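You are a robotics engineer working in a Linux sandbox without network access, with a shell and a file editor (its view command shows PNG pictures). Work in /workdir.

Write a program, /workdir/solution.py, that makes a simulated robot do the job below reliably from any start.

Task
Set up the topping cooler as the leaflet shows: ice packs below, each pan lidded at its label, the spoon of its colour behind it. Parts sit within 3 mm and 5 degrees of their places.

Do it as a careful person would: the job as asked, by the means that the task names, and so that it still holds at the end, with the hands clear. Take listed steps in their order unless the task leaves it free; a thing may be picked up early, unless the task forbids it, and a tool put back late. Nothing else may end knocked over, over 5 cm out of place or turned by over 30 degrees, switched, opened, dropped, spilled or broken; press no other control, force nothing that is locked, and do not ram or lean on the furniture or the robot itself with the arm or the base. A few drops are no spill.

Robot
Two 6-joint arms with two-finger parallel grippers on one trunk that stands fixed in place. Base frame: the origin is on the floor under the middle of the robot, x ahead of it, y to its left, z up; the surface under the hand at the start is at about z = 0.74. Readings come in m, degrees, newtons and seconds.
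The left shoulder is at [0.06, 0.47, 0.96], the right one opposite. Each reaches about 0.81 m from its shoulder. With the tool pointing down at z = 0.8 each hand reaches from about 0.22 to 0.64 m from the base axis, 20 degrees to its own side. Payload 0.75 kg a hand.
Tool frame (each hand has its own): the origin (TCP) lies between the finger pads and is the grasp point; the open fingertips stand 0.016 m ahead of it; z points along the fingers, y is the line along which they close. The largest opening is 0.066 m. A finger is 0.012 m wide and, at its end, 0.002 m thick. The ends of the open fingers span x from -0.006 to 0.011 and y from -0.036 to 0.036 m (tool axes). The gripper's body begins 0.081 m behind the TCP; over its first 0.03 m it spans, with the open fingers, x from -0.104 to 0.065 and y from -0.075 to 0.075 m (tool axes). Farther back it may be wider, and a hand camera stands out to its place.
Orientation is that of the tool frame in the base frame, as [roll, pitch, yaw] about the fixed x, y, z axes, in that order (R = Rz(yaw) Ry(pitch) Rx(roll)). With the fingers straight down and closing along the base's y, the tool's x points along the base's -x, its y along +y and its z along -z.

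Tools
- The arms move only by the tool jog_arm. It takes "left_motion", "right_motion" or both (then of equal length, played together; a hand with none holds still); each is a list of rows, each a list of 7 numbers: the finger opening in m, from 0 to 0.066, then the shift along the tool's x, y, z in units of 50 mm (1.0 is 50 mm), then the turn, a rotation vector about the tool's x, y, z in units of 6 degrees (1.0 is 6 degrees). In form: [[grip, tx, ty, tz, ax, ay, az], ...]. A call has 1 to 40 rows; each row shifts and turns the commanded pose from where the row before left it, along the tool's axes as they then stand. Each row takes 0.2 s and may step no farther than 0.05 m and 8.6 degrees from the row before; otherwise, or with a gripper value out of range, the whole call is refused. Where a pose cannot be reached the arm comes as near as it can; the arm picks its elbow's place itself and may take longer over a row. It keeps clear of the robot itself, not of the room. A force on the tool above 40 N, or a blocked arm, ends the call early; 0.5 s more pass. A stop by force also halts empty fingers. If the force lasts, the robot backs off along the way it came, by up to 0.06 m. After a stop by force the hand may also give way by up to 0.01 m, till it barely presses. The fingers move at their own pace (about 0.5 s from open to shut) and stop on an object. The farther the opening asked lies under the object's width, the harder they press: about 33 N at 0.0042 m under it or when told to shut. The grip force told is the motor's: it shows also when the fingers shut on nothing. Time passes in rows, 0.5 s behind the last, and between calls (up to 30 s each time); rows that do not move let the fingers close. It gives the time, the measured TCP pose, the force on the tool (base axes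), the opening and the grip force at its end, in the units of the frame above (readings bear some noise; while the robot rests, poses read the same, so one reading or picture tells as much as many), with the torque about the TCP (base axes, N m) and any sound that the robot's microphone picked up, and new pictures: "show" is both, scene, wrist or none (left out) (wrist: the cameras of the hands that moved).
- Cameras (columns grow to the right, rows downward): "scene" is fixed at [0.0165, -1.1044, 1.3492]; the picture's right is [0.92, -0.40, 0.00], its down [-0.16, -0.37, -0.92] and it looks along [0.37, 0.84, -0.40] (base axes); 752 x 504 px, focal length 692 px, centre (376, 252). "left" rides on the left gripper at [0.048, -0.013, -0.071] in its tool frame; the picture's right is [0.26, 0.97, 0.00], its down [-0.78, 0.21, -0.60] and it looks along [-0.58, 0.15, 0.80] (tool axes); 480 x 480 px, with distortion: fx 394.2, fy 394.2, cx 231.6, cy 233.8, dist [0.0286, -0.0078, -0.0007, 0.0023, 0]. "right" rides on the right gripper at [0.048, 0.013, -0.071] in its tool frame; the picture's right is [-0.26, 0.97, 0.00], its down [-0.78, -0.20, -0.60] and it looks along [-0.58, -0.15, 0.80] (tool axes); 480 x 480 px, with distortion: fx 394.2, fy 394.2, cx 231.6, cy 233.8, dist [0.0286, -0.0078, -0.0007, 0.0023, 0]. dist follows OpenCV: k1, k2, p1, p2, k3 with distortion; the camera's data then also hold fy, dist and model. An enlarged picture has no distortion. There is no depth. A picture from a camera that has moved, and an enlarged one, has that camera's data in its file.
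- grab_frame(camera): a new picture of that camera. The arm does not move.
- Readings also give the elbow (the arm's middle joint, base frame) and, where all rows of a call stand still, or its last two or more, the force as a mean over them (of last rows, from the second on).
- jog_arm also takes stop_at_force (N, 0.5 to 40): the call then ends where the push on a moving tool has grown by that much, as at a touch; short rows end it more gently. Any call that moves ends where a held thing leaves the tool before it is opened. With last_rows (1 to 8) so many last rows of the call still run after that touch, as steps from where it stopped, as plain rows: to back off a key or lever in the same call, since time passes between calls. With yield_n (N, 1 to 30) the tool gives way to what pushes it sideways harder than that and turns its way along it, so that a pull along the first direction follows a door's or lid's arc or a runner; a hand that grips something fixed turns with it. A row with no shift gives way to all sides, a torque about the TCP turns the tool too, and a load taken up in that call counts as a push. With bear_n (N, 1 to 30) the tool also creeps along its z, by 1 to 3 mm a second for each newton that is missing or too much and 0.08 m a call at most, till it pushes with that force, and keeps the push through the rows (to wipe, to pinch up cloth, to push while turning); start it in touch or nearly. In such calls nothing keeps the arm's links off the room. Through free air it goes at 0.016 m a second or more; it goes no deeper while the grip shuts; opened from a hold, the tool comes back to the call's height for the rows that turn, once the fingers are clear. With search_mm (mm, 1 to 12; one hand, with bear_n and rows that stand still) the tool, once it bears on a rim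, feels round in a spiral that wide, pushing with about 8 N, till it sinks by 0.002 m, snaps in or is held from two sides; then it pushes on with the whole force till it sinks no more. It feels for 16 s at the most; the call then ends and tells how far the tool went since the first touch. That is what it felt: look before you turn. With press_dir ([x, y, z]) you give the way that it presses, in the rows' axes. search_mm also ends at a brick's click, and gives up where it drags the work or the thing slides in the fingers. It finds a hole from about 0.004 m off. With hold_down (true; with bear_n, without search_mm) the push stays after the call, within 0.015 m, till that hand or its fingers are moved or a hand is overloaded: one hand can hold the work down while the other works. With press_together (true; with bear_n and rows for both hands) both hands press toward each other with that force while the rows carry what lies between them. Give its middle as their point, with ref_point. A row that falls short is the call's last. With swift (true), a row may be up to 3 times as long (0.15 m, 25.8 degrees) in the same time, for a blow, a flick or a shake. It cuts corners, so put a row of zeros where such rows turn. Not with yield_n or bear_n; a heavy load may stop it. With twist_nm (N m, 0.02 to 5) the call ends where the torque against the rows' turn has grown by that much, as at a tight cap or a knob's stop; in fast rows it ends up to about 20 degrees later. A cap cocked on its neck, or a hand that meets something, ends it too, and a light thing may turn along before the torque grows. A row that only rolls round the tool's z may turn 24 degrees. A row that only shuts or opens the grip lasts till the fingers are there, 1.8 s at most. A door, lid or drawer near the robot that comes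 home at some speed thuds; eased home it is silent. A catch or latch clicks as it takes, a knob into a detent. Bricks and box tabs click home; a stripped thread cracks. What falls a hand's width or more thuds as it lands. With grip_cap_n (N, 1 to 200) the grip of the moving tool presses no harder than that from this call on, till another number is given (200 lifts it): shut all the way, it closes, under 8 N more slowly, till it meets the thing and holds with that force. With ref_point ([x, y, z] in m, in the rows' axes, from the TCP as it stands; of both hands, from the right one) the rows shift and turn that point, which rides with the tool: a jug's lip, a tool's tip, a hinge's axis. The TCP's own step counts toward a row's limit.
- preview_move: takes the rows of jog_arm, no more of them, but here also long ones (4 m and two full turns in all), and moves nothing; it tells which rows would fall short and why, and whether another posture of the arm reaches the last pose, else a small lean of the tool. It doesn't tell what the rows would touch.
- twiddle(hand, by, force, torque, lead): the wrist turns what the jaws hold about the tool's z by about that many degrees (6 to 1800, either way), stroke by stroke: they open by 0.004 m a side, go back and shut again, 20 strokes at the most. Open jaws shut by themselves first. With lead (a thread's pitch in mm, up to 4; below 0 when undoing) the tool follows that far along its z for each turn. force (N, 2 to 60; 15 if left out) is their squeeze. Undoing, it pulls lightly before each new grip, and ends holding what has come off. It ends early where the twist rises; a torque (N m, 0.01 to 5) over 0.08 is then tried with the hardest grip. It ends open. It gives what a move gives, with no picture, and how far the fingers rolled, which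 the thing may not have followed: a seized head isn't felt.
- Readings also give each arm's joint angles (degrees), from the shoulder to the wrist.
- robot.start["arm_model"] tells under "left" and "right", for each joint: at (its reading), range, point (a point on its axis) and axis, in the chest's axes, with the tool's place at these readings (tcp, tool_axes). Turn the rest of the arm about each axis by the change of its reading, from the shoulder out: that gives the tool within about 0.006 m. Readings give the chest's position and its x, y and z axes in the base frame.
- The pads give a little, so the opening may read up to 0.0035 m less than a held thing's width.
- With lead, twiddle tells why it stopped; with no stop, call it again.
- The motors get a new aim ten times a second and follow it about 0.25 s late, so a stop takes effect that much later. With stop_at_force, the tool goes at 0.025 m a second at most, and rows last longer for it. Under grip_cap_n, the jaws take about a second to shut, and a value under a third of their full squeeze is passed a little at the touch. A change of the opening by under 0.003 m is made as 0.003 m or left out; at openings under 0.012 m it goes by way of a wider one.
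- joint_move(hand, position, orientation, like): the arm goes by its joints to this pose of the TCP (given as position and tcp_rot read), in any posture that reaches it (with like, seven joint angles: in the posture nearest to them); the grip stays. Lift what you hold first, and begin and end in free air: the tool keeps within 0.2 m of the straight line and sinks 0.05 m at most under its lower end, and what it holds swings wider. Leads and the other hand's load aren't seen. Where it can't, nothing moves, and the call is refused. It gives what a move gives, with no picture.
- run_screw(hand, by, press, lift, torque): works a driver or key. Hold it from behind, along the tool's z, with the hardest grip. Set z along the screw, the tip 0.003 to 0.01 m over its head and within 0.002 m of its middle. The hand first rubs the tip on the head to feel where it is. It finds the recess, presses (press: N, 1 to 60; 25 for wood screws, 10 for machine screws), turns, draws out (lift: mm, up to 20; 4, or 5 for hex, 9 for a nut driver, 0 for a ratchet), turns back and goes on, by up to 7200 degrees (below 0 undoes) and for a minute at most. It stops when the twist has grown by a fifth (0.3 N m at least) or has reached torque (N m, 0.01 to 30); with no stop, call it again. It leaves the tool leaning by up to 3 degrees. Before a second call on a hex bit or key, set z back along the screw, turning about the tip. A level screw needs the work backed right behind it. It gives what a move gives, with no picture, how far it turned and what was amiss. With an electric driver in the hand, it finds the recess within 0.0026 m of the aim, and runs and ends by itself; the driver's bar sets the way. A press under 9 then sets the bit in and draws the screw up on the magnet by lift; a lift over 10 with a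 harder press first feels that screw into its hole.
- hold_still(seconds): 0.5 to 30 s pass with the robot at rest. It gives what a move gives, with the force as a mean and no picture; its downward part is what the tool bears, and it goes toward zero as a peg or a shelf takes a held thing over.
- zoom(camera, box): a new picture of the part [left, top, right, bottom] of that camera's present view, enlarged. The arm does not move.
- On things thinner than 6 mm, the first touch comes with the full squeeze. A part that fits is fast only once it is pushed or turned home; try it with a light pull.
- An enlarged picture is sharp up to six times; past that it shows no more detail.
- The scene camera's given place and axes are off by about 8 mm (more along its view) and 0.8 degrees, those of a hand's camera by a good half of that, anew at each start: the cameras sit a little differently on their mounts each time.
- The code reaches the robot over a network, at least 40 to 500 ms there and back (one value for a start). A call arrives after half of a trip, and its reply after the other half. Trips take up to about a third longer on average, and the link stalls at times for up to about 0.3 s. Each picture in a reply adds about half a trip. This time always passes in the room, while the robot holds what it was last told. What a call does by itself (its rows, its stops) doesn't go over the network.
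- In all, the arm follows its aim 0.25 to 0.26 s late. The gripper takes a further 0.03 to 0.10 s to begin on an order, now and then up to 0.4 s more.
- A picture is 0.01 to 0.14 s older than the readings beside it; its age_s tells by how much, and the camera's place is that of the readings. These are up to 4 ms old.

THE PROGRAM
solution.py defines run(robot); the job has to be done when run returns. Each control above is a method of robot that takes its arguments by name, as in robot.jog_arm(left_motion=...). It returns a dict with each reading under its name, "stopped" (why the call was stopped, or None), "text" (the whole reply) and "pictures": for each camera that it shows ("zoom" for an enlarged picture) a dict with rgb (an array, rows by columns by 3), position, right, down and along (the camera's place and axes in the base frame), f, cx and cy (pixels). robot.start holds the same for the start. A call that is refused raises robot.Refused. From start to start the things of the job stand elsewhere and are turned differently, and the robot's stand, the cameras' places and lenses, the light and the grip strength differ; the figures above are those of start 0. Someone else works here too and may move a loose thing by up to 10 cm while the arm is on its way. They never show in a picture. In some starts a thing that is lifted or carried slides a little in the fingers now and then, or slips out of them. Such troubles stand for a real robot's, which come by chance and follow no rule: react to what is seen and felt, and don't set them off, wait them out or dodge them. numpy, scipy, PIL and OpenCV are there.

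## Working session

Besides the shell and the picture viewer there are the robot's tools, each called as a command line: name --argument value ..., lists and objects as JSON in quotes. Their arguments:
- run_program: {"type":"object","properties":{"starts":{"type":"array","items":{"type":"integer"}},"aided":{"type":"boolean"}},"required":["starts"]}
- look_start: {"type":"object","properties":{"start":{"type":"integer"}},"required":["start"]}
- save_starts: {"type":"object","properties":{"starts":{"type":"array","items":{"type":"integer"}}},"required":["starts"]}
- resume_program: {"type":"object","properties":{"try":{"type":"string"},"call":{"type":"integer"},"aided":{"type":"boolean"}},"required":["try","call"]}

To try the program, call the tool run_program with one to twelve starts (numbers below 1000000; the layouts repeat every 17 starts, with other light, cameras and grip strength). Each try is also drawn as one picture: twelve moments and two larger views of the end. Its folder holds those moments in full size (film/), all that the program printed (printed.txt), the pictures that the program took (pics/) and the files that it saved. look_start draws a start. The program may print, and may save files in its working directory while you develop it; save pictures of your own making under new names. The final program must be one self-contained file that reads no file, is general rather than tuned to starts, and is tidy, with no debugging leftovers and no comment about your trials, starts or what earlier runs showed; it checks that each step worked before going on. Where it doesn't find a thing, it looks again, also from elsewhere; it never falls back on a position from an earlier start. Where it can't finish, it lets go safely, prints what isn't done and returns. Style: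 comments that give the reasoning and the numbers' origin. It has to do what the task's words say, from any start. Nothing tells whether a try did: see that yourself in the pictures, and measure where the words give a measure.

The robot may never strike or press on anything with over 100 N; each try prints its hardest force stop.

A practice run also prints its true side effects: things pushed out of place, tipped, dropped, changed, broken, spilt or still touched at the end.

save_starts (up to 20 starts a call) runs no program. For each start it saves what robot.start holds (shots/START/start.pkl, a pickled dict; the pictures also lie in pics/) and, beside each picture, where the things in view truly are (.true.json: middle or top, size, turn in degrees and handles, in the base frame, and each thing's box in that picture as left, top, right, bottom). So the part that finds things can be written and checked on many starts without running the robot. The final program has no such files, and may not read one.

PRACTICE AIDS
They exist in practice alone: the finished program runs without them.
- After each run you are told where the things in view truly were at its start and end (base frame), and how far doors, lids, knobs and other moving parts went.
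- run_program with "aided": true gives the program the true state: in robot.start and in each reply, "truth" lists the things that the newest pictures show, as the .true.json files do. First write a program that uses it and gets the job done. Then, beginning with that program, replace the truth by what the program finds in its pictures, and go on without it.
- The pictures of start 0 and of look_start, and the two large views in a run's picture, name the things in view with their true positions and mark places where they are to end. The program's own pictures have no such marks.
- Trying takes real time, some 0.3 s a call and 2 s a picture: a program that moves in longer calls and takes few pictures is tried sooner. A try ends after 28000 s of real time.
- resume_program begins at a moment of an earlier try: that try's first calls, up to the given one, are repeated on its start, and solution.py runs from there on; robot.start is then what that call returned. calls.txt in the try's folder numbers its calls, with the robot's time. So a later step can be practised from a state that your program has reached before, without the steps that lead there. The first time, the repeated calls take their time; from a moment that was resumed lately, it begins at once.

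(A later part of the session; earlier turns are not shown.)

```bash
cd /workdir && ls . src dev runs shots | head -100 && wc -l src/* dev/*.py && cat src/p1_geometry.py src/p2_shapes.py
```

```text
.:
dev
pics
runs
shots
solution.py
src
start0

dev:
base.py
e1.py
e2.py
e3.py
e4.py
e5.py
e6.py
e7.py
err5.pkl
hooks.py
m1.png
m2.png
m3.png
models.py
mont.py
o.pkl
plot.py
t1.py
t2.py
t3.py
t4.py
t5.py
t6.py
vis.py

runs:
002_start11
003_start11
004_start4
005_start13
006_start13
007_start8
008_start1
009_start0

shots:
0
1
10
11
12
13
14
15
16
2
3
4
5
6
7
8
9

src:
p1_geometry.py
p2_shapes.py
p3_belief.py
p4_vision.py
p5_arm.py
p6_world.py
  126 src/p1_geometry.py
  212 src/p2_shapes.py
   71 src/p3_belief.py
  168 src/p4_vision.py
  184 src/p5_arm.py
  300 src/p6_world.py
   90 dev/base.py
   27 dev/e1.py
   20 dev/e2.py
   21 dev/e3.py
   28 dev/e4.py
   18 dev/e5.py
   14 dev/e6.py
   13 dev/e7.py
   28 dev/hooks.py
   69 dev/models.py
   12 dev/mont.py
   13 dev/plot.py
    8 dev/t1.py
   14 dev/t2.py
   24 dev/t3.py
   21 dev/t4.py
   52 dev/t5.py
   45 dev/t6.py
  158 dev/vis.py
 1736 total
"""Sets up the topping cooler in the leaflet's order: ice packs, frame, pans, lids, spoons.

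The joint readings are off by degrees, while the parts have about a millimetre of play.  So the
program first calibrates both arms on the cooler, and from then on measures every part by fitting
its edges to the pictures: before it is taken, in the fingers, and after it is let go.  Neither arm
reaches all places; a part that has to change hands or grip is set down on a free spot in between.

Lengths are in m and angles in rad, except in the drawings of the parts and the hand (mm).  The
parts' sizes were measured with the cameras; the robot's are those of its description.
"""
import itertools
from collections import namedtuple

import cv2
import numpy as np
from scipy.linalg import block_diag
from scipy.spatial import cKDTree
from scipy.spatial.transform import Rotation

MM, DEG = 1e-3, np.pi / 180
TABLE = 0.74        # height of the counter
OPEN = 0.066        # widest opening of the fingers
UP = np.array([0.0, 0.0, 1.0])


class Trouble(Exception):
    """A step could not be done; the text says which."""


# ---------------------------------------------------------------------------- poses

def pose(position=(0, 0, 0), rotation=np.eye(3)):
    T = np.eye(4)
    T[:3, :3], T[:3, 3] = rotation, position
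    return T


def inv(T):
    return pose(-T[:3, :3].T @ T[:3, 3], T[:3, :3].T)


def apply(T, points):
    return np.asarray(points) @ T[:3, :3].T + T[:3, 3]


def unit(v):
    v = np.asarray(v, float)
    return v / np.maximum(np.linalg.norm(v, axis=-1, keepdims=True), 1e-12)


def rot(vector):
    return cv2.Rodrigues(np.asarray(vector, float))[0]


def rotvec(R):
    return Rotation.from_matrix(R).as_rotvec()


def rot_y(a):
    c, s = np.cos(a), np.sin(a)
    return np.array([[c, 0, s], [0, 1, 0], [-s, 0, c]])


def rot_z(a):
    c, s = np.cos(a), np.sin(a)
    return np.array([[c, -s, 0], [s, c, 0], [0, 0, 1]])


def twist(d):
    """The pose for a shift d[:3] and a turn d[3:]."""
    return pose(d[:3], rot(d[3:]))


def between(A, B):
    """Shift and turn from pose A to pose B, in the axes of A."""
    D = inv(A) @ B
    return np.r_[D[:3, 3], rotvec(D[:3, :3])]


def shifted(T, shift):
    return pose(T[:3, 3] + shift, T[:3, :3])


def on_table(x, y, yaw):
    return pose((x, y, TABLE), rot_z(yaw))


def lean(heading, tilt):
    """Tool axes with the fingers down, then leaning by tilt toward heading; they close level."""
    return rot_z(heading) @ rot_y(-tilt) @ np.diag([-1.0, 1, -1])


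def sigmas(mm, degrees):
    """Six standard deviations from mm and degrees (each one number or three)."""
    return np.r_[np.ones(3) * mm * MM, np.ones(3) * degrees * DEG]


def box_distance(points, boxes):
    """Signed distance of each point from the nearest of the boxes [[low, high], ...]."""
    d = np.abs(points[:, None] - boxes.mean(1)) - (boxes[:, 1] - boxes[:, 0]) / 2
    return (np.linalg.norm(np.maximum(d, 0), axis=2) + np.minimum(d.max(2), 0)).min(1)


def behind_boxes(points, eye, boxes, grow):
    """Which points are hidden from the eye by the boxes, each grown by that much."""
    boxes = boxes[((boxes[:, 1] - boxes[:, 0]) > -2 * grow).all(1)]
    ray = (eye - points)[:, None]
    ray[np.abs(ray) < 1e-9] = 1e-9
    a, b = (boxes[:, 0] - grow - points[:, None]) / ray, (boxes[:, 1] + grow - points[:, None]) / ray
    enter, leave = np.minimum(a, b).max(2), np.maximum(a, b).min(2)
    return ((enter < leave) & (leave > 0) & (enter < 1)).any(1)


def corners(low, high):
    return np.array(list(itertools.product(*zip(low, high))), float).reshape(2, 2, 2, 3)


def skin(block, spacing):
    """Points on the faces of a block that is given by its 2 x 2 x 2 corners."""
    counts = [int(np.linalg.norm(np.diff(block, axis=k), axis=-1).max() / spacing) + 2 for k in range(3)]
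    t = np.stack(np.meshgrid(*[np.linspace(0, 1, n) for n in counts]), -1).reshape(-1, 3)
    t = t[((t == 0) | (t == 1)).any(1)]
    w = np.stack([1 - t, t], -1)
    return np.einsum('ni,nj,nk,ijkx->nx', w[:, 0], w[:, 1], w[:, 2], block)


# ---------------------------------------------------------------------------- drawings of the parts

# How the colour just inside an edge differs from that just outside, as a direction in RGB.
ANY, LIGHT, DARK, PALE, CYAN = (0, 0, 0), (1, 1, 1), (-1, -1, -1), (0.2, 0.5, 1), (-1, 0.2, 0.6)
PITCH = 79          # mm from one label, pan or spoon slot to the next
WELL = -14          # mm from the cooler's middle to the middle of its well
SLOTS = 76          # mm from the cooler's middle back to the spoon slots
FLOOR, LEDGE, RIM = 12, 58, 72      # heights in the cooler, mm


class Shape:
    """A part's straight edges (for the cameras) and solid boxes (for hiding and for clearance).

    The origin is the middle of the part's underside.  Each edge has the normals of its two faces,
    and shows as 'outline', 'crease', 'both', or as a 'mark' painted on the first face.
    """

    def __init__(self, roundness=0.4):
        self.roundness = roundness * MM     # how far the edges lie inside the boxes
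        self.edges, self.boxes = [], []

    def edge(self, a, b, face, side, show='outline', radius=0, tint=ANY):
        self.edges.append((np.multiply(a, MM), np.multiply(b, MM), unit(face), unit(side),
                           show, radius * MM, unit(tint)))

    def ring(self, x, y, hx, hy, z, up=1, out=1, cut=1, sides='xXyY', slope=0, bevel=0, **kind):
        """Level edges of a rectangle, of a top or underside (up), of a block or a hole (out)."""
        for name in sides:
            s = 1 if name.isupper() else -1
            if name in 'xX':
                a, b, n = (x + s * hx, y - hy + cut, z), (x + s * hx, y + hy - cut, z), (s, 0, 0)
            else:
                a, b, n = (x - hx + cut, y + s * hy, z), (x + hx - cut, y + s * hy, z), (0, s, 0)
            n = np.multiply(n, out)
            self.edge(a, b, up * UP + bevel * n, n + slope * up * UP, **kind)

    def posts(self, x, y, hx, hy, low, high, radius=0, ends=(-1, 1), **kind):
        """Upright edges of a block."""
        for a, b in itertools.product(ends, (-1, 1)):
            foot = (x + a * (hx - radius), y + b * (hy - radius))
            self.edge((*foot, low), (*foot, high), (a, 0, 0), (0, b, 0), radius=radius, **kind)

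    def box(self, x, y, hx, hy, low, high):
        self.boxes.append(np.array([[x - hx, y - hy, low], [x + hx, y + hy, high]]) * MM)

    def done(self):
        self.a, self.b, self.face, self.side, self.show, self.radius, self.tint = map(np.array, zip(*self.edges))
        self.boxes = np.array(self.boxes).reshape(-1, 2, 3)
        if len(self.boxes):
            self.bounds = np.array([self.boxes[:, 0].min(0), self.boxes[:, 1].max(0)])
            self.middle = self.bounds.mean(0)
            self.size = np.linalg.norm(self.bounds[1] - self.bounds[0])
            self.corners = corners(*self.bounds).reshape(8, 3)
            self.skin = np.concatenate([skin(corners(*b), 14 * MM) for b in self.boxes])
        return self


def draw_cooler():
    """The labels face -x."""
    s = Shape()
    s.ring(WELL, 0, 76, 131, RIM, cut=8, sides='xyY', tint=DARK)
    s.ring(WELL, 0, 76, 131, RIM, cut=8, sides='xyY', show='crease', tint=LIGHT)
    s.ring(WELL, 0, 68, 123, RIM, out=-1, cut=6, tint=LIGHT)
    s.ring(WELL, 0, 66, 121, RIM - 2, out=-1, cut=6, show='crease', tint=LIGHT, bevel=1)
    s.ring(WELL, 0, 60, 115, LEDGE, out=-1, cut=8, show='both', tint=LIGHT)
    s.ring(WELL, 0, 72.7, 127.7, 0, up=-1, cut=8, sides='xyY', slope=-0.3, tint=DARK)
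    s.posts(WELL, 0, 76, 131, 12, 70, radius=6, tint=DARK)
    s.ring(SLOTS, 0, 14, 110, RIM, sides='XyY', cut=2, tint=DARK)
    s.posts(SLOTS, 0, 14, 110, 2, 70, ends=(1,), tint=DARK)
    for y in (-PITCH, 0, PITCH):
        s.ring(SLOTS, y, 6.6, 14.6, RIM, out=-1, show='both', tint=LIGHT)
        # A label is 70 x 35 with a white field of 66.5 x 14.4.
        for (w, h, tint), k in itertools.product(((35, 17.5, ANY), (33.2, 7.2, LIGHT)), (-1, 1)):
            x, z = -90.7, 44.8
            s.edge((x, y - w + 1, z + k * h), (x, y + w - 1, z + k * h), (-1, 0, 0), (0, 0, k), 'mark', tint=tint)
            s.edge((x, y + k * w, z - h + 1), (x, y + k * w, z + h - 1), (-1, 0, 0), (0, k, 0), 'mark', tint=tint)
    ribs = [(WELL + a * 31.5, b * 58, 3, 40) for a in (-1, 1) for b in (-1, 1)] + [(WELL, 0, 30, 4)]
    for x, y, hx, hy in ribs:
        s.ring(x, y, hx - 1.5, hy - 1.5, FLOOR + 6, slope=1, cut=0.5, tint=LIGHT)
        s.ring(x, y, hx, hy, FLOOR + 4, bevel=1, cut=0.5, show='both', tint=LIGHT)
        s.box(x, y, hx, hy, FLOOR, FLOOR + 6)
    for k in (-1, 1):
        s.box(WELL + k * 71.5, 0, 4.5, 131, 10, RIM)
        s.box(WELL, k * 126.5, 76, 4.5, 10, RIM)
        s.box(WELL + k * 66.5, 0, 6.5, 128, 0, LEDGE)
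        s.box(WELL, k * 121.5, 73, 6.5, 0, LEDGE)
    s.box(SLOTS, 0, 14, 110, 0, RIM)
    s.box(WELL, 0, 73, 128, 0, FLOOR)
    return s.done()


def draw_ice():
    s = Shape(roundness=2)
    s.ring(0, 0, 48.5, 23, 16, cut=2, radius=4, tint=CYAN)
    s.ring(0, 0, 48.5, 23, 4, up=-1, cut=2, radius=4, tint=CYAN)
    s.posts(0, 0, 52.5, 27, 4, 16, radius=5, tint=CYAN)
    s.box(0, 0, 52.5, 27, 0, 20)
    return s.done()


def draw_frame():
    s = Shape()
    s.ring(0, 0, 120, 65, 12, show='both')
    s.ring(0, 0, 120, 65, 0, up=-1)
    s.posts(0, 0, 120, 65, 1, 11)
    for x in (-PITCH, 0, PITCH):
        s.ring(x, 0, 25.4, 51.4, 12, out=-1, show='both')
        s.ring(x, 0, 25.4, 51.4, 0, up=-1, out=-1)
    for k in (-1, 1):
        s.box(0, k * 58.2, 120, 6.8, 0, 12)
        s.box(k * 112.2, 0, 7.8, 65, 0, 12)
        s.box(k * PITCH / 2, 0, 14.1, 65, 0, 12)
    return s.done()


def draw_pan():
    """A coloured collar, which rests on the frame, over a white tub."""
    s = Shape(roundness=1.6)
    s.ring(0, 0, 55, 29, 60, cut=5, show='both')
    s.ring(0, 0, 52.6, 27, 60, out=-1, cut=4, tint=LIGHT)
    s.ring(0, 0, 55, 29, 34, up=-1, cut=5)
    s.posts(0, 0, 55, 29, 36, 58, radius=5)
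    s.posts(0, 0, 50, 24, 12, 32, radius=3)
    s.ring(0, 0, 48, 22, 0, up=-1, slope=-0.3, cut=5, tint=LIGHT)
    s.box(0, 0, 55, 29, 34, 60)
    s.box(0, 0, 50, 24, 0, 36)
    return s.done()


def draw_lid():
    """A milky plate with a skirt below, which goes into the pan, and a white knob."""
    s = Shape(roundness=1.5)
    s.ring(0, 0, 55, 29, 10, cut=5, tint=PALE)
    s.ring(0, 0, 55, 29, 6, up=-1, cut=5, tint=PALE)
    s.ring(0, 0, 16, 7, 26, cut=3, show='both', tint=LIGHT)
    s.posts(0, 0, 16, 7, 11, 24, radius=3.5)
    s.ring(0, 0, 16, 7, 10, up=-1, cut=3)
    s.box(0, 0, 55, 29, 6, 10)
    s.box(0, 0, 50, 24, 0, 6)
    s.box(0, 0, 16, 7, 10, 26)
    return s.done()


def draw_spoon():
    """Standing on its bowl, which is wide along y; the handle is 10 x 12 with cut corners."""
    s = Shape(roundness=1.5)
    outline = [(5, 4.5), (3.5, 6), (-3.5, 6), (-5, 4.5), (-5, -4.5), (-3.5, -6), (3.5, -6), (5, -4.5)]
    for k, point in enumerate(outline):
        s.edge((*point, 58), (*point, 125), rot_z(k * np.pi / 4)[:, 0], rot_z((k + 1) * np.pi / 4)[:, 0])
    s.ring(0, 0, 3.4, 4.6, 130, slope=0.4)
    s.box(0, 0, 5, 6, 36, 130)
    s.box(0, 0, 4, 13, 0, 36)
    return s.done()


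def draw_stand():
    s = Shape()
    s.ring(0, 0, 60.2, 20.2, 50, tint=PALE)
    s.posts(0, 0, 60.2, 20.2, 7, 49, tint=PALE)
    s.ring(0, 0, 65, 28, 0, up=-1)
    s.ring(0, 0, 65, 28, 5)
    for x in (-45, 0, 45):
        s.ring(x, 0, 6.6, 14.4, 50, out=-1, show='both', tint=LIGHT)
    s.box(0, 0, 60, 20, 0, 50)
    s.box(0, 0, 65, 28, 0, 5)
    return s.done()


def draw_leaflet():
    """A board that faces -x and leans back; for clearance it is a flight of steps."""
    s = Shape(roundness=40)
    foot, top = np.array([-95.0, 0, 3]), np.array([88.0, 0, 265])
    slant, half = top - foot, np.array([0, 210, 0])
    face = np.cross(slant, half)
    s.edge(foot - half, foot + half, face, -slant, 'mark', tint=PALE)
    s.edge(top - half, top + half, face, slant, 'mark')
    for k in (-1, 1):
        s.edge(foot + k * half, top + k * half, face, k * half, 'mark', tint=PALE)
    for t in np.arange(12) / 12:
        x = foot[0] + t * slant[0]
        s.box((x + 97) / 2, 0, (97 - x) / 2, 210, 0, (t + 1 / 12) * top[2])
    return s.done()


def finger_point(side, opening, depth, across, outer):
    """A point (mm, tool axes) on a long edge of a finger, depth mm behind its tip.

    The tips stand 16 mm ahead of the TCP.  The tapers are those of the fingers' outlines in the
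    hand cameras.
    """
    width = 4.9 + depth * (0.228 if outer else 0.337)
    thickness = 2.55 + 0.365 * min(depth, 52) if outer else 0.089 * depth
    return np.array([2.25 + across * width, side * (opening / MM / 2 + 0.17 + thickness), 16 - depth])


def draw_fingers(opening):
    """The three edges of each finger that make its outline in its own hand's camera."""
    s = Shape()
    for side in (-1, 1):
        def at(*where):
            return finger_point(side, opening, *where)
        facing = (1, 0, -1)
        s.edge(at(2, -1, False), at(45, -1, False), facing, (0, -side, 0), 'mark', tint=DARK)
        s.edge(at(2, 1, True), at(28, 1, True), facing, (1, side, 1), 'mark', tint=DARK)
        s.edge(at(0, -0.8, False), at(0, 0.8, False), facing, (0, -side, 1), 'mark', tint=DARK)
    return s.done()


SHAPES = {'cooler': draw_cooler(), 'ice pack': draw_ice(), 'frame': draw_frame(), 'pan': draw_pan(),
          'lid': draw_lid(), 'spoon': draw_spoon(), 'stand': draw_stand(), 'leaflet': draw_leaflet()}
```

```bash
cd /workdir && cat src/p3_belief.py src/p4_vision.py
```

```text
# ---------------------------------------------------------------------------- estimation

class Unknown:
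    """Six estimated numbers: a pose (corrected in its own axes) or six joint angles."""

    def __init__(self, value, index):
        self.value, self.index = value, index

    def plus(self, d):
        return self.value + d if self.value.ndim == 1 else self.value @ twist(d)


class Belief:
    """A Kalman filter over the arms' errors, the cameras' mounts and the things' poses."""

    # What is left of a picture's pose when all else is right: the readings' own unsteadiness.
    JITTER = np.diag(sigmas(0.12, 0.04) ** 2)

    def __init__(self):
        self.cov, self.unknowns = np.zeros((0, 0)), []

    def new(self, value, sigma):
        unknown = Unknown(value, np.arange(6) + len(self.cov))
        self.cov = block_diag(self.cov, np.diag(np.square(sigma)))
        self.unknowns.append(unknown)
        return unknown

    def forget(self, unknown, sigma, about=np.eye(4), keep=0.0):
        """Let an unknown change by sigma, keeping that share of what is known of it.

        For a pose, sigma holds in the axes and about the origin of the frame 'about'.
        """
        R, p = about[:3, :3], about[:3, 3]
        A = np.block([[R, np.cross(p, R.T).T], [np.zeros((3, 3)), R]])
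        self.cov[unknown.index] *= keep
        self.cov[:, unknown.index] *= keep
        self.cov[np.ix_(unknown.index, unknown.index)] += A @ np.diag(np.square(sigma)) @ A.T

    def linearise(self, model, unknowns):
        """The pose that model() gives, and how it changes with everything estimated."""
        M, J = model(), np.zeros((6, len(self.cov)))
        back = inv(M)
        for unknown in unknowns:
            saved = unknown.value
            for column, d in zip(unknown.index, np.eye(6) * 1e-5):
                unknown.value = unknown.plus(d)
                D = back @ model()
                J[:, column] = np.array([*D[:3, 3], D[2, 1], D[0, 2], D[1, 0]]) / 1e-5
                unknown.value = saved
        return M, J

    def expect(self, model, unknowns):
        M, J = self.linearise(model, unknowns)
        return M, J @ self.cov @ J.T + self.JITTER

    def fuse(self, model, unknowns, found, information):
        """Take in a fit.  It has weighed the expectation already, so the state is moved onto it."""
        saved = [u.value for u in self.unknowns]
        step = np.zeros(len(self.cov))
        for _ in range(3):
            M, J = self.linearise(model, unknowns)
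            PJ = self.cov @ J.T
            C = J @ PJ + self.JITTER
            step = PJ @ np.linalg.solve(C, between(M, found) + J @ step)
            for unknown, value in zip(self.unknowns, saved):
                unknown.value = value
                unknown.value = unknown.plus(step[unknown.index])
        self.cov -= PJ @ np.linalg.solve(np.eye(6) + information @ C, information) @ PJ.T
        self.cov = (self.cov + self.cov.T) / 2


# ---------------------------------------------------------------------------- pictures

Samples = namedtuple('Samples', 'edge point pixel normal tint')
Fit = namedtuple('Fit', 'pose information support count')


def camera_pose(picture):
    u, _, v = np.linalg.svd(np.c_[picture['right'], picture['down'], picture['along']])
    return pose(picture['position'], u @ v)


class View:
    """An undistorted picture, with the camera's name and both arms' readings at its time."""

    def __init__(self, picture, camera, readings):
        self.camera, self.readings = camera, readings
        rgb, self.f = picture['rgb'], picture['f']
        self.centre = np.array([picture['cx'], picture['cy']]) - 0.5    # given from the pixel's corner
        self.size = np.array(rgb.shape[1::-1])
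        if 'dist' in picture:
            ideal = np.array([[self.f, 0, self.centre[0]], [0, self.f, self.centre[1]], [0, 0, 1]])
            lens = ideal.copy()
            lens[1, 1] = picture.get('fy', self.f)
            maps = cv2.initUndistortRectifyMap(lens, np.array(picture['dist'], float), None, ideal,
                                               rgb.shape[1::-1], cv2.CV_32FC1)
            rgb = cv2.remap(rgb, *maps, cv2.INTER_CUBIC, borderMode=cv2.BORDER_REPLICATE)
        self.image = cv2.GaussianBlur(rgb.astype(np.float32), (0, 0), 0.7)
        # Most of any picture is plain surface, so the median slope is that of the grain.
        slope = np.linalg.norm(self.image[::3, 2:] - self.image[::3, :-2], axis=2) / 2
        self.grain = max(float(np.median(slope)), 0.6)

    def project(self, points):
        """Pixels of points that are given in the camera's axes."""
        return points[..., :2] / np.maximum(points[..., 2:], 1e-3) * self.f + self.centre

    def colours(self, pixels, image=None):
        pixels = pixels.astype(np.float32)
        return cv2.remap(self.image if image is None else image, pixels[..., 0], pixels[..., 1],
                         cv2.INTER_LINEAR, borderMode=cv2.BORDER_REPLICATE)

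    def inside(self, points, border=4):
        pixel = self.project(points)
        return (points[..., 2] > 0.02) & (pixel > border).all(-1) & (pixel < self.size - 1 - border).all(-1)


def edge_samples(shape, view, M, visible, spacing=7):
    """Points every few pixels along the edges that should show when the shape is at M in the camera."""
    eye = inv(M)[:3, 3]
    sight = unit(eye - (shape.a + shape.b) / 2)
    face, side = (sight * shape.face).sum(1), (sight * shape.side).sum(1)
    outline, crease = (face > 0) != (side > 0), (face > 0.1) & (side > 0.1)
    shows = np.select([shape.show == 'mark', shape.show == 'outline', shape.show == 'crease'],
                      [face > 0.15, outline, crease], outline | crease)
    length = np.linalg.norm(view.project(apply(M, shape.a)) - view.project(apply(M, shape.b)), axis=1)
    counts = np.where(shows, np.clip(length / spacing, 1, 80), 0).astype(int)
    edge = np.repeat(np.arange(len(counts)), counts)
    t = np.concatenate([(np.arange(n) + 0.5) / max(n, 1) for n in counts])
    run = (shape.b - shape.a)[edge]
    point = shape.a[edge] + run * t[:, None]
    # Outward, as the camera sees it: a rounded edge shows one radius that way from its axis.
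    outward = unit(np.cross(run, eye - point))
    flat = ((shape.show == 'mark') | ~outline)[:, None]
    outward *= np.sign((outward * np.where(flat, shape.side, shape.face + shape.side)[edge]).sum(1))[:, None]
    point = point + outward * shape.radius[edge, None]
    keep = view.inside(apply(M, point)) & ~behind_boxes(point, eye, shape.boxes, -shape.roundness)
    keep[keep] = visible(apply(M, point[keep]))
    edge, point, run, outward = edge[keep], point[keep], run[keep], outward[keep]
    pixel = view.project(apply(M, point))
    normal = unit(view.project(apply(M, point + unit(run) * MM)) - pixel)[:, ::-1] * (-1, 1)
    normal *= np.sign(((view.project(apply(M, point + outward * MM)) - pixel) * normal).sum(1))[:, None]
    return Samples(edge, point, pixel, normal, shape.tint[edge])


def edge_jacobian(view, M, samples):
    """How far each sample moves across its edge, in pixels, as the shape shifts and turns."""
    p, n = apply(M, samples.point), samples.normal
    g = (np.c_[n, -(n * p[:, :2]).sum(1) / p[:, 2]] * view.f / p[:, 2:]) @ M[:3, :3]
    return np.c_[g, np.cross(samples.point, g)]


def edge_peaks(view, samples, reach):
    """For each sample and each pixel within reach across its edge: how sure an edge is there
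    (0 to 1), and its exact offset."""
    steps = np.arange(-reach - 2, reach + 3)
    line = samples.pixel[:, None] + steps[:, None] * samples.normal[:, None]
    along = (samples.normal[:, ::-1] * (1, -1))[:, None]
    profile = sum(view.colours(line + k * along) for k in (-2, 0, 2)) / 3
    drop = (profile[:, :-2] - profile[:, 2:]) / 2
    slope = np.where(samples.tint.any(1)[:, None], np.maximum((drop * samples.tint[:, None]).sum(2), 0),
                     np.linalg.norm(drop, axis=2))
    before, here, after = slope[:, :-2], slope[:, 1:-1], slope[:, 2:]
    excess = np.maximum(here - 1.3 * view.grain, 0) * ((here >= before) & (here > after))
    exact = steps[2:-2] + np.clip((before - after) / 2 / np.minimum(before - 2 * here + after, -1e-6), -1, 1)
    return excess / (excess + 3 + 2 * view.grain), exact


def search_edges(shape, view, M, cov, visible):
    """The pose within the expected scatter at which most of the shape's edges meet edges.

    Parts have parallel edges a few mm apart, which trap a plain descent.  So a crowd of guesses
    climbs on the edge evidence, first smeared widely, then ever less.
    """
    samples = edge_samples(shape, view, M, visible, spacing=11)
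    if len(samples.edge) < 8:
        return M, 0
    J = edge_jacobian(view, M, samples)
    scatter = np.sqrt(np.einsum('ij,jk,ik->i', J, cov, J).mean())
    if scatter < 0.9:
        return M, 0
    reach = int(min(4 * scatter + 4, 130))
    evidence = edge_peaks(view, samples, reach)[0].astype(np.float32)
    weight = np.bincount(samples.edge)[samples.edge] ** -0.5       # short edges count too
    weight /= weight.sum()
    rng, precision = np.random.default_rng(0), np.linalg.inv(cov)
    crowd = rng.standard_normal((1200, 6)) @ np.linalg.cholesky(cov).T * rng.uniform(0.3, 1.5, (1200, 1))
    for smear in np.geomspace(max(scatter / 3, 1.3), 1.2, 4):
        field = evidence.copy()
        for k in range(1, min(int(2.5 * smear) + 1, reach)):
            faded = evidence * np.exp(-0.5 * (k / smear) ** 2)
            field[:, k:] = np.maximum(field[:, k:], faded[:, :-k])
            field[:, :-k] = np.maximum(field[:, :-k], faded[:, k:])
        field[:, [0, -1]] = 0

        def score(guesses):
            column = np.clip(guesses @ J.T + reach + 0.5, 0, 2 * reach).astype(int)
            unlikely = np.einsum('ij,jk,ik->i', guesses, precision, guesses)
            return field[np.arange(len(J)), column] @ weight - 0.002 * unlikely

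        stride = np.linalg.cholesky(np.linalg.inv(precision * 4 + (J.T * weight) @ J / smear ** 2))
        scores = score(crowd)
        for _ in range(6):
            trial = crowd + rng.standard_normal(crowd.shape) @ stride.T * rng.uniform(0.1, 0.9, (len(crowd), 1))
            trial_scores = score(trial)
            crowd = np.where((trial_scores > scores)[:, None], trial, crowd)
            scores = np.maximum(scores, trial_scores)
        best = np.argsort(-scores)[:len(crowd) // 3]
        crowd = np.tile(crowd[best], (2, 1))
    return M @ twist(crowd[0]), np.abs(J @ crowd[0]).max()


def fit_edges(shape, view, expected, cov, visible):
    """Fit a shape's pose in the camera to the picture; None if too little of it shows."""
    M, moved = search_edges(shape, view, expected, cov, visible)
    if moved > 15:      # the search is linear in the pose, so a long way needs a second go
        M = search_edges(shape, view, M, cov / 6, visible)[0]
    precision = np.linalg.inv(cov)
    for reach in (4, 3, 2):
        samples = edge_samples(shape, view, M, visible)
        if len(samples.edge) < 12:
            return None
        evidence, exact = edge_peaks(view, samples, reach)
        pick = np.arange(len(evidence)), (evidence * np.exp(-(exact / reach) ** 2)).argmax(1)
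        sure, offset = evidence[pick], exact[pick]
        # An edge is good to 0.3 pixel and its drawing to 0.15 mm, for all its samples alike: it
        # tells a place and a direction, however long it is.
        noise = np.hypot(0.3, 0.15 * MM * view.f / apply(M, samples.point)[:, 2])
        count = np.bincount(samples.edge)[samples.edge]
        J, start, d = edge_jacobian(view, M, samples), between(expected, M), np.zeros(6)
        for _ in range(4):
            miss = offset - J @ d
            weight = sure * 2 / np.maximum(count, 4) / (noise ** 2 + miss ** 2)
            information = (J.T * weight) @ J
            d = np.linalg.solve(information + precision, J.T @ (weight * offset) - precision @ start)
        M = M @ twist(d)
    support = np.average(sure * (np.abs(miss) < 0.6 + noise), weights=count ** -0.5)
    return Fit(M, information, float(support), len(miss))
```

```bash
cd /workdir && cat src/p5_arm.py
```

```text
# ---------------------------------------------------------------------------- one arm

Reading = namedtuple('Reading', 'joints opening')


class Arm:
    """Kinematics, body and control of one arm.

    Joints: waist, shoulder, elbow, forearm roll, wrist pitch, wrist roll.  'Read' angles are what
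    the motors tell; true angles add an offset that is fixed for a start and a small sway that
    changes as the arm moves.
    """

    UPPER, FORE, HAND = np.array([0.05955, 0, 0.3]), 0.3, 0.2       # link lengths of the arm model
    # The joints' ranges less a reserve for their lag.  The elbow is straight at 11 degrees; under
    # 30 the height of the hand can no longer be controlled to a few mm.
    LOW = np.array([-170, -98, 30, -170, -100, -170]) * DEG
    HIGH = np.array([170, 67, 170, 170, 122, 170]) * DEG
    OFFSET = np.array([0.7, 0.8, 0.8, 3.5, 3.5, 4.0]) * DEG
    SWAY = np.array([0.04, 0.05, 0.06, 0.15, 0.15, 0.15]) * DEG

    def __init__(self, robot, belief, name):
        self.robot, self.belief, self.name = robot, belief, name
        self.side = 1 if name == 'left' else -1
        self.shoulder = np.array([0.06, 0.47 * self.side, 0.96])
        self.offset = belief.new(np.zeros(6), self.OFFSET)
        self.sway = belief.new(np.zeros(6), self.SWAY)
        self.joints, self.skins = None, {}
        self.note(robot.start)
        # The camera's given place on the hand, and its true one, which is off most along the view.
        self.given_mount = inv(self.read_pose(robot.start)) @ camera_pose(robot.start['pictures'][name])
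        self.mount = belief.new(self.given_mount, sigmas(np.array([3, 3, 6]), 0.45))
        self.command, self.synced = self.fk(self.joints), False
        self.grip = OPEN
        self.sense, self.anchor, self.bias = np.zeros(6), self.true_joints(), np.zeros(6)
        self.load = None

    # ---- geometry

    def frames(self, q):
        """Poses of the upper arm, the forearm and the tool."""
        upper = pose(self.shoulder, rot_z(q[0]) @ rot_y(q[1]))
        fore = upper @ pose(self.UPPER, rot_y(q[2]))
        R = fore[:3, :3] @ rot_z(q[3]) @ rot_y(q[4]) @ rot_z(q[5])
        return upper, fore, pose(fore[:3, 3] + fore[:3, 2] * self.FORE + R[:, 2] * self.HAND, R)

    def fk(self, q):
        return self.frames(q)[2]

    def wrist(self, T):
        """The wrist's place, from the shoulder."""
        return T[:3, 3] - self.HAND * T[:3, 2] - self.shoulder

    def ik(self, T, bend):
        """Joint angles with the wrist bent down (1) or up (-1); None beyond the reach."""
        w, upper = self.wrist(T), np.linalg.norm(self.UPPER)
        d = np.linalg.norm(w)
        if not 0.05 < d < upper + self.FORE - 1e-4:
            return None
        waist, rise = np.arctan2(w[1], w[0]), np.arcsin(w[2] / d)
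        at_shoulder = np.arccos((upper ** 2 + d * d - self.FORE ** 2) / (2 * upper * d))
        at_wrist = np.arccos((self.FORE ** 2 + d * d - upper ** 2) / (2 * self.FORE * d))
        shoulder = np.arctan2(self.UPPER[2], self.UPPER[0]) - rise - at_shoulder
        forearm = np.pi / 2 - rise + at_wrist
        M = (rot_z(waist) @ rot_y(forearm)).T @ T[:3, :3] * 1.0
        return np.array([waist, shoulder, forearm - shoulder, np.arctan2(bend * M[1, 2], bend * M[0, 2]),
                         bend * np.arccos(np.clip(M[2, 2], -1, 1)), np.arctan2(bend * M[2, 1], -bend * M[2, 0])])

    def allowed(self, q):
        read = q - self.offset.value
        return bool((read > self.LOW).all() and (read < self.HIGH).all())

    def reach(self, T, bend):
        """Joint angles for working at T, or None.  A nearly straight wrist makes the rolls whirl."""
        q = self.ik(T, bend)
        return q if q is not None and self.allowed(q) and abs(q[4] - self.offset.value[4]) > 14 * DEG else None

    def finger_blocks(self, opening):
        blocks = [[[[finger_point(side, opening, depth, across, outer) for depth in span] for across in (-1, 1)]
                   for outer in (False, True)] for side in (-1, 1) for span in ((0, 14), (14, 46), (46, 70))]
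        return list(np.array(blocks) * MM)

    def hand_blocks(self, opening):
        """Fingers, their carriages, the rail and its plate, the camera, the motor, the bracket
        opposite the camera, and the wrist."""
        half, y = opening / MM / 2, -13 * self.side
        boxes = [((-24, half + 4, -76), (28, half + 23, -46)), ((-24, -half - 23, -76), (28, -half - 4, -46)),
                 ((-16, -76, -101), (24, 76, -76)), ((-30, -76, -102), (36, 76, -96)),
                 ((24, y - 13, -97), (67, y + 13, -69)), ((-30, -36, -150), (36, 36, -102)),
                 ((-108, -23, -145), (-30, 23, -99)), ((-30, -36, -225), (30, 36, -150))]
        return self.finger_blocks(opening) + [corners(*box) * MM for box in boxes]

    UPPER_BLOCK = corners((-40, -45, -30), (75, 45, 330)) * MM
    FORE_BLOCK = corners((-33, -38, -30), (33, 38, 310)) * MM
    FORE_SKIN = skin(FORE_BLOCK, 22 * MM)

    def blocks(self, q, opening):
        upper, fore, tool = self.frames(q)
        return ([apply(tool, b) for b in self.hand_blocks(opening)]
                + [apply(fore, self.FORE_BLOCK), apply(upper, self.UPPER_BLOCK)])

    def body(self, q, opening):
        """Points on hand and forearm, and the margin that each needs: none at the fingertips,
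        whose place is known best, and up to 5 mm farther back."""
        key = round(opening / MM)
        if key not in self.skins:
            spacing = [8] * 6 + [14] * 6 + [20] * 2
            points = np.concatenate([skin(b, s * MM) for b, s in zip(self.hand_blocks(key * MM), spacing)])
            margin = np.r_[np.clip((4 * MM - points[:, 2]) * 0.05, 0, 5 * MM), np.full(len(self.FORE_SKIN), 5 * MM)]
            self.skins[key] = points, margin
        points, margin = self.skins[key]
        _, fore, tool = self.frames(q)
        return np.r_[apply(tool, points), apply(fore, self.FORE_SKIN)], margin

    # ---- readings

    def read_pose(self, reply):
        R = Rotation.from_euler('xyz', reply[self.name + '_tcp_rot'], degrees=True).as_matrix()
        return pose(reply[self.name + '_position'], R)

    def note(self, reply):
        mirror = np.array([-self.side, 1, 1, -self.side, 1, -self.side])
        rough = np.array(reply[self.name + '_joint angles'])[[0, 1, 3, 4, 5, 6]] * mirror * DEG
        self.note_pose(self.read_pose(reply), rough)
        self.opening = reply[self.name + '_gripper_width']

    def note_pose(self, T, rough):
        """The joint readings come in steps of 0.1 degree, a mm at the tool; the pose is finer."""
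        fine = self.ik(T, np.sign(rough[4]))
        joints = fine if fine is not None and np.abs(fine - rough).max() < 2.5 * DEG else rough
        if self.joints is not None:
            self.unsettle(np.exp(-np.linalg.norm(joints - self.joints) / (40 * DEG)))
        self.joints = joints

    def unsettle(self, keep):
        self.sway.value = self.sway.value * keep
        self.belief.forget(self.sway, self.SWAY * np.sqrt(1 - keep ** 2), keep=keep)

    def true_joints(self, read=None):
        return (self.joints if read is None else read) + self.offset.value + self.sway.value

    def tool(self, read=None):
        return self.fk(self.true_joints(read))

    def bend(self):
        return 1 if self.true_joints()[4] >= 0 else -1

    # ---- control

    def lag(self, q):
        """How far each joint's command must lead the joint.

        A joint sticks within a band that widens and sinks with the weight it carries, so the
        lead depends on the way it last had to turn.  What this misses is learnt as the bias.
        """
        turned = np.abs(q - self.anchor) > 0.05 * DEG
        self.sense = np.where(turned, np.sign(q - self.anchor), self.sense)
        self.anchor = np.where(turned, q, self.anchor)
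        _, fore, tool = self.frames(q)
        out = rot_z(q[0])[:, 0]
        elbow, wrist = (fore[:3, 3] - self.shoulder) @ out, self.wrist(tool) @ out
        hand = 0.063 * tool[:3, 2] @ out
        weight = np.array([0, 0.75 * elbow + 1.05 * wrist + hand, 1.05 * (wrist - elbow) + hand, 0, 0, 0])   # kg m
        band = np.array([0.27, 0, 0, 0.17, 0.12, 0.4]) + np.array([0, 1.17, 1.3, 0, 0, 0]) * np.abs(weight)
        return (self.sense * band - 1.88 * weight) * DEG + self.bias

    def rows_to(self, aim):
        """Rows from the present command to a new one, within a row's limits of 0.05 m and 8.6 degrees."""
        step = between(self.command, aim)
        n = int(max(np.linalg.norm(step[:3]) / 0.045, np.linalg.norm(step[3:]) / (8 * DEG))) + 1
        self.command = aim
        return [[self.grip, *(rot(step[3:] * k / n).T @ step[:3] / n / 0.05), *(step[3:] / n / (6 * DEG))]
                for k in range(n)]

    def rows_along(self, path):
        error = self.offset.value + self.sway.value
        return [row for q in path for row in self.rows_to(self.fk(q - error + self.lag(q)))]

    def learn(self, goal):
        """Correct the bias by what is missing at the goal; the wrist joints mostly scatter."""
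        missing = np.clip(goal - self.true_joints(), -1.5 * DEG, 1.5 * DEG)
        self.bias = np.clip(self.bias + missing * (0.7, 0.7, 0.7, 0.4, 0.4, 0.5), -3 * DEG, 3 * DEG)
```

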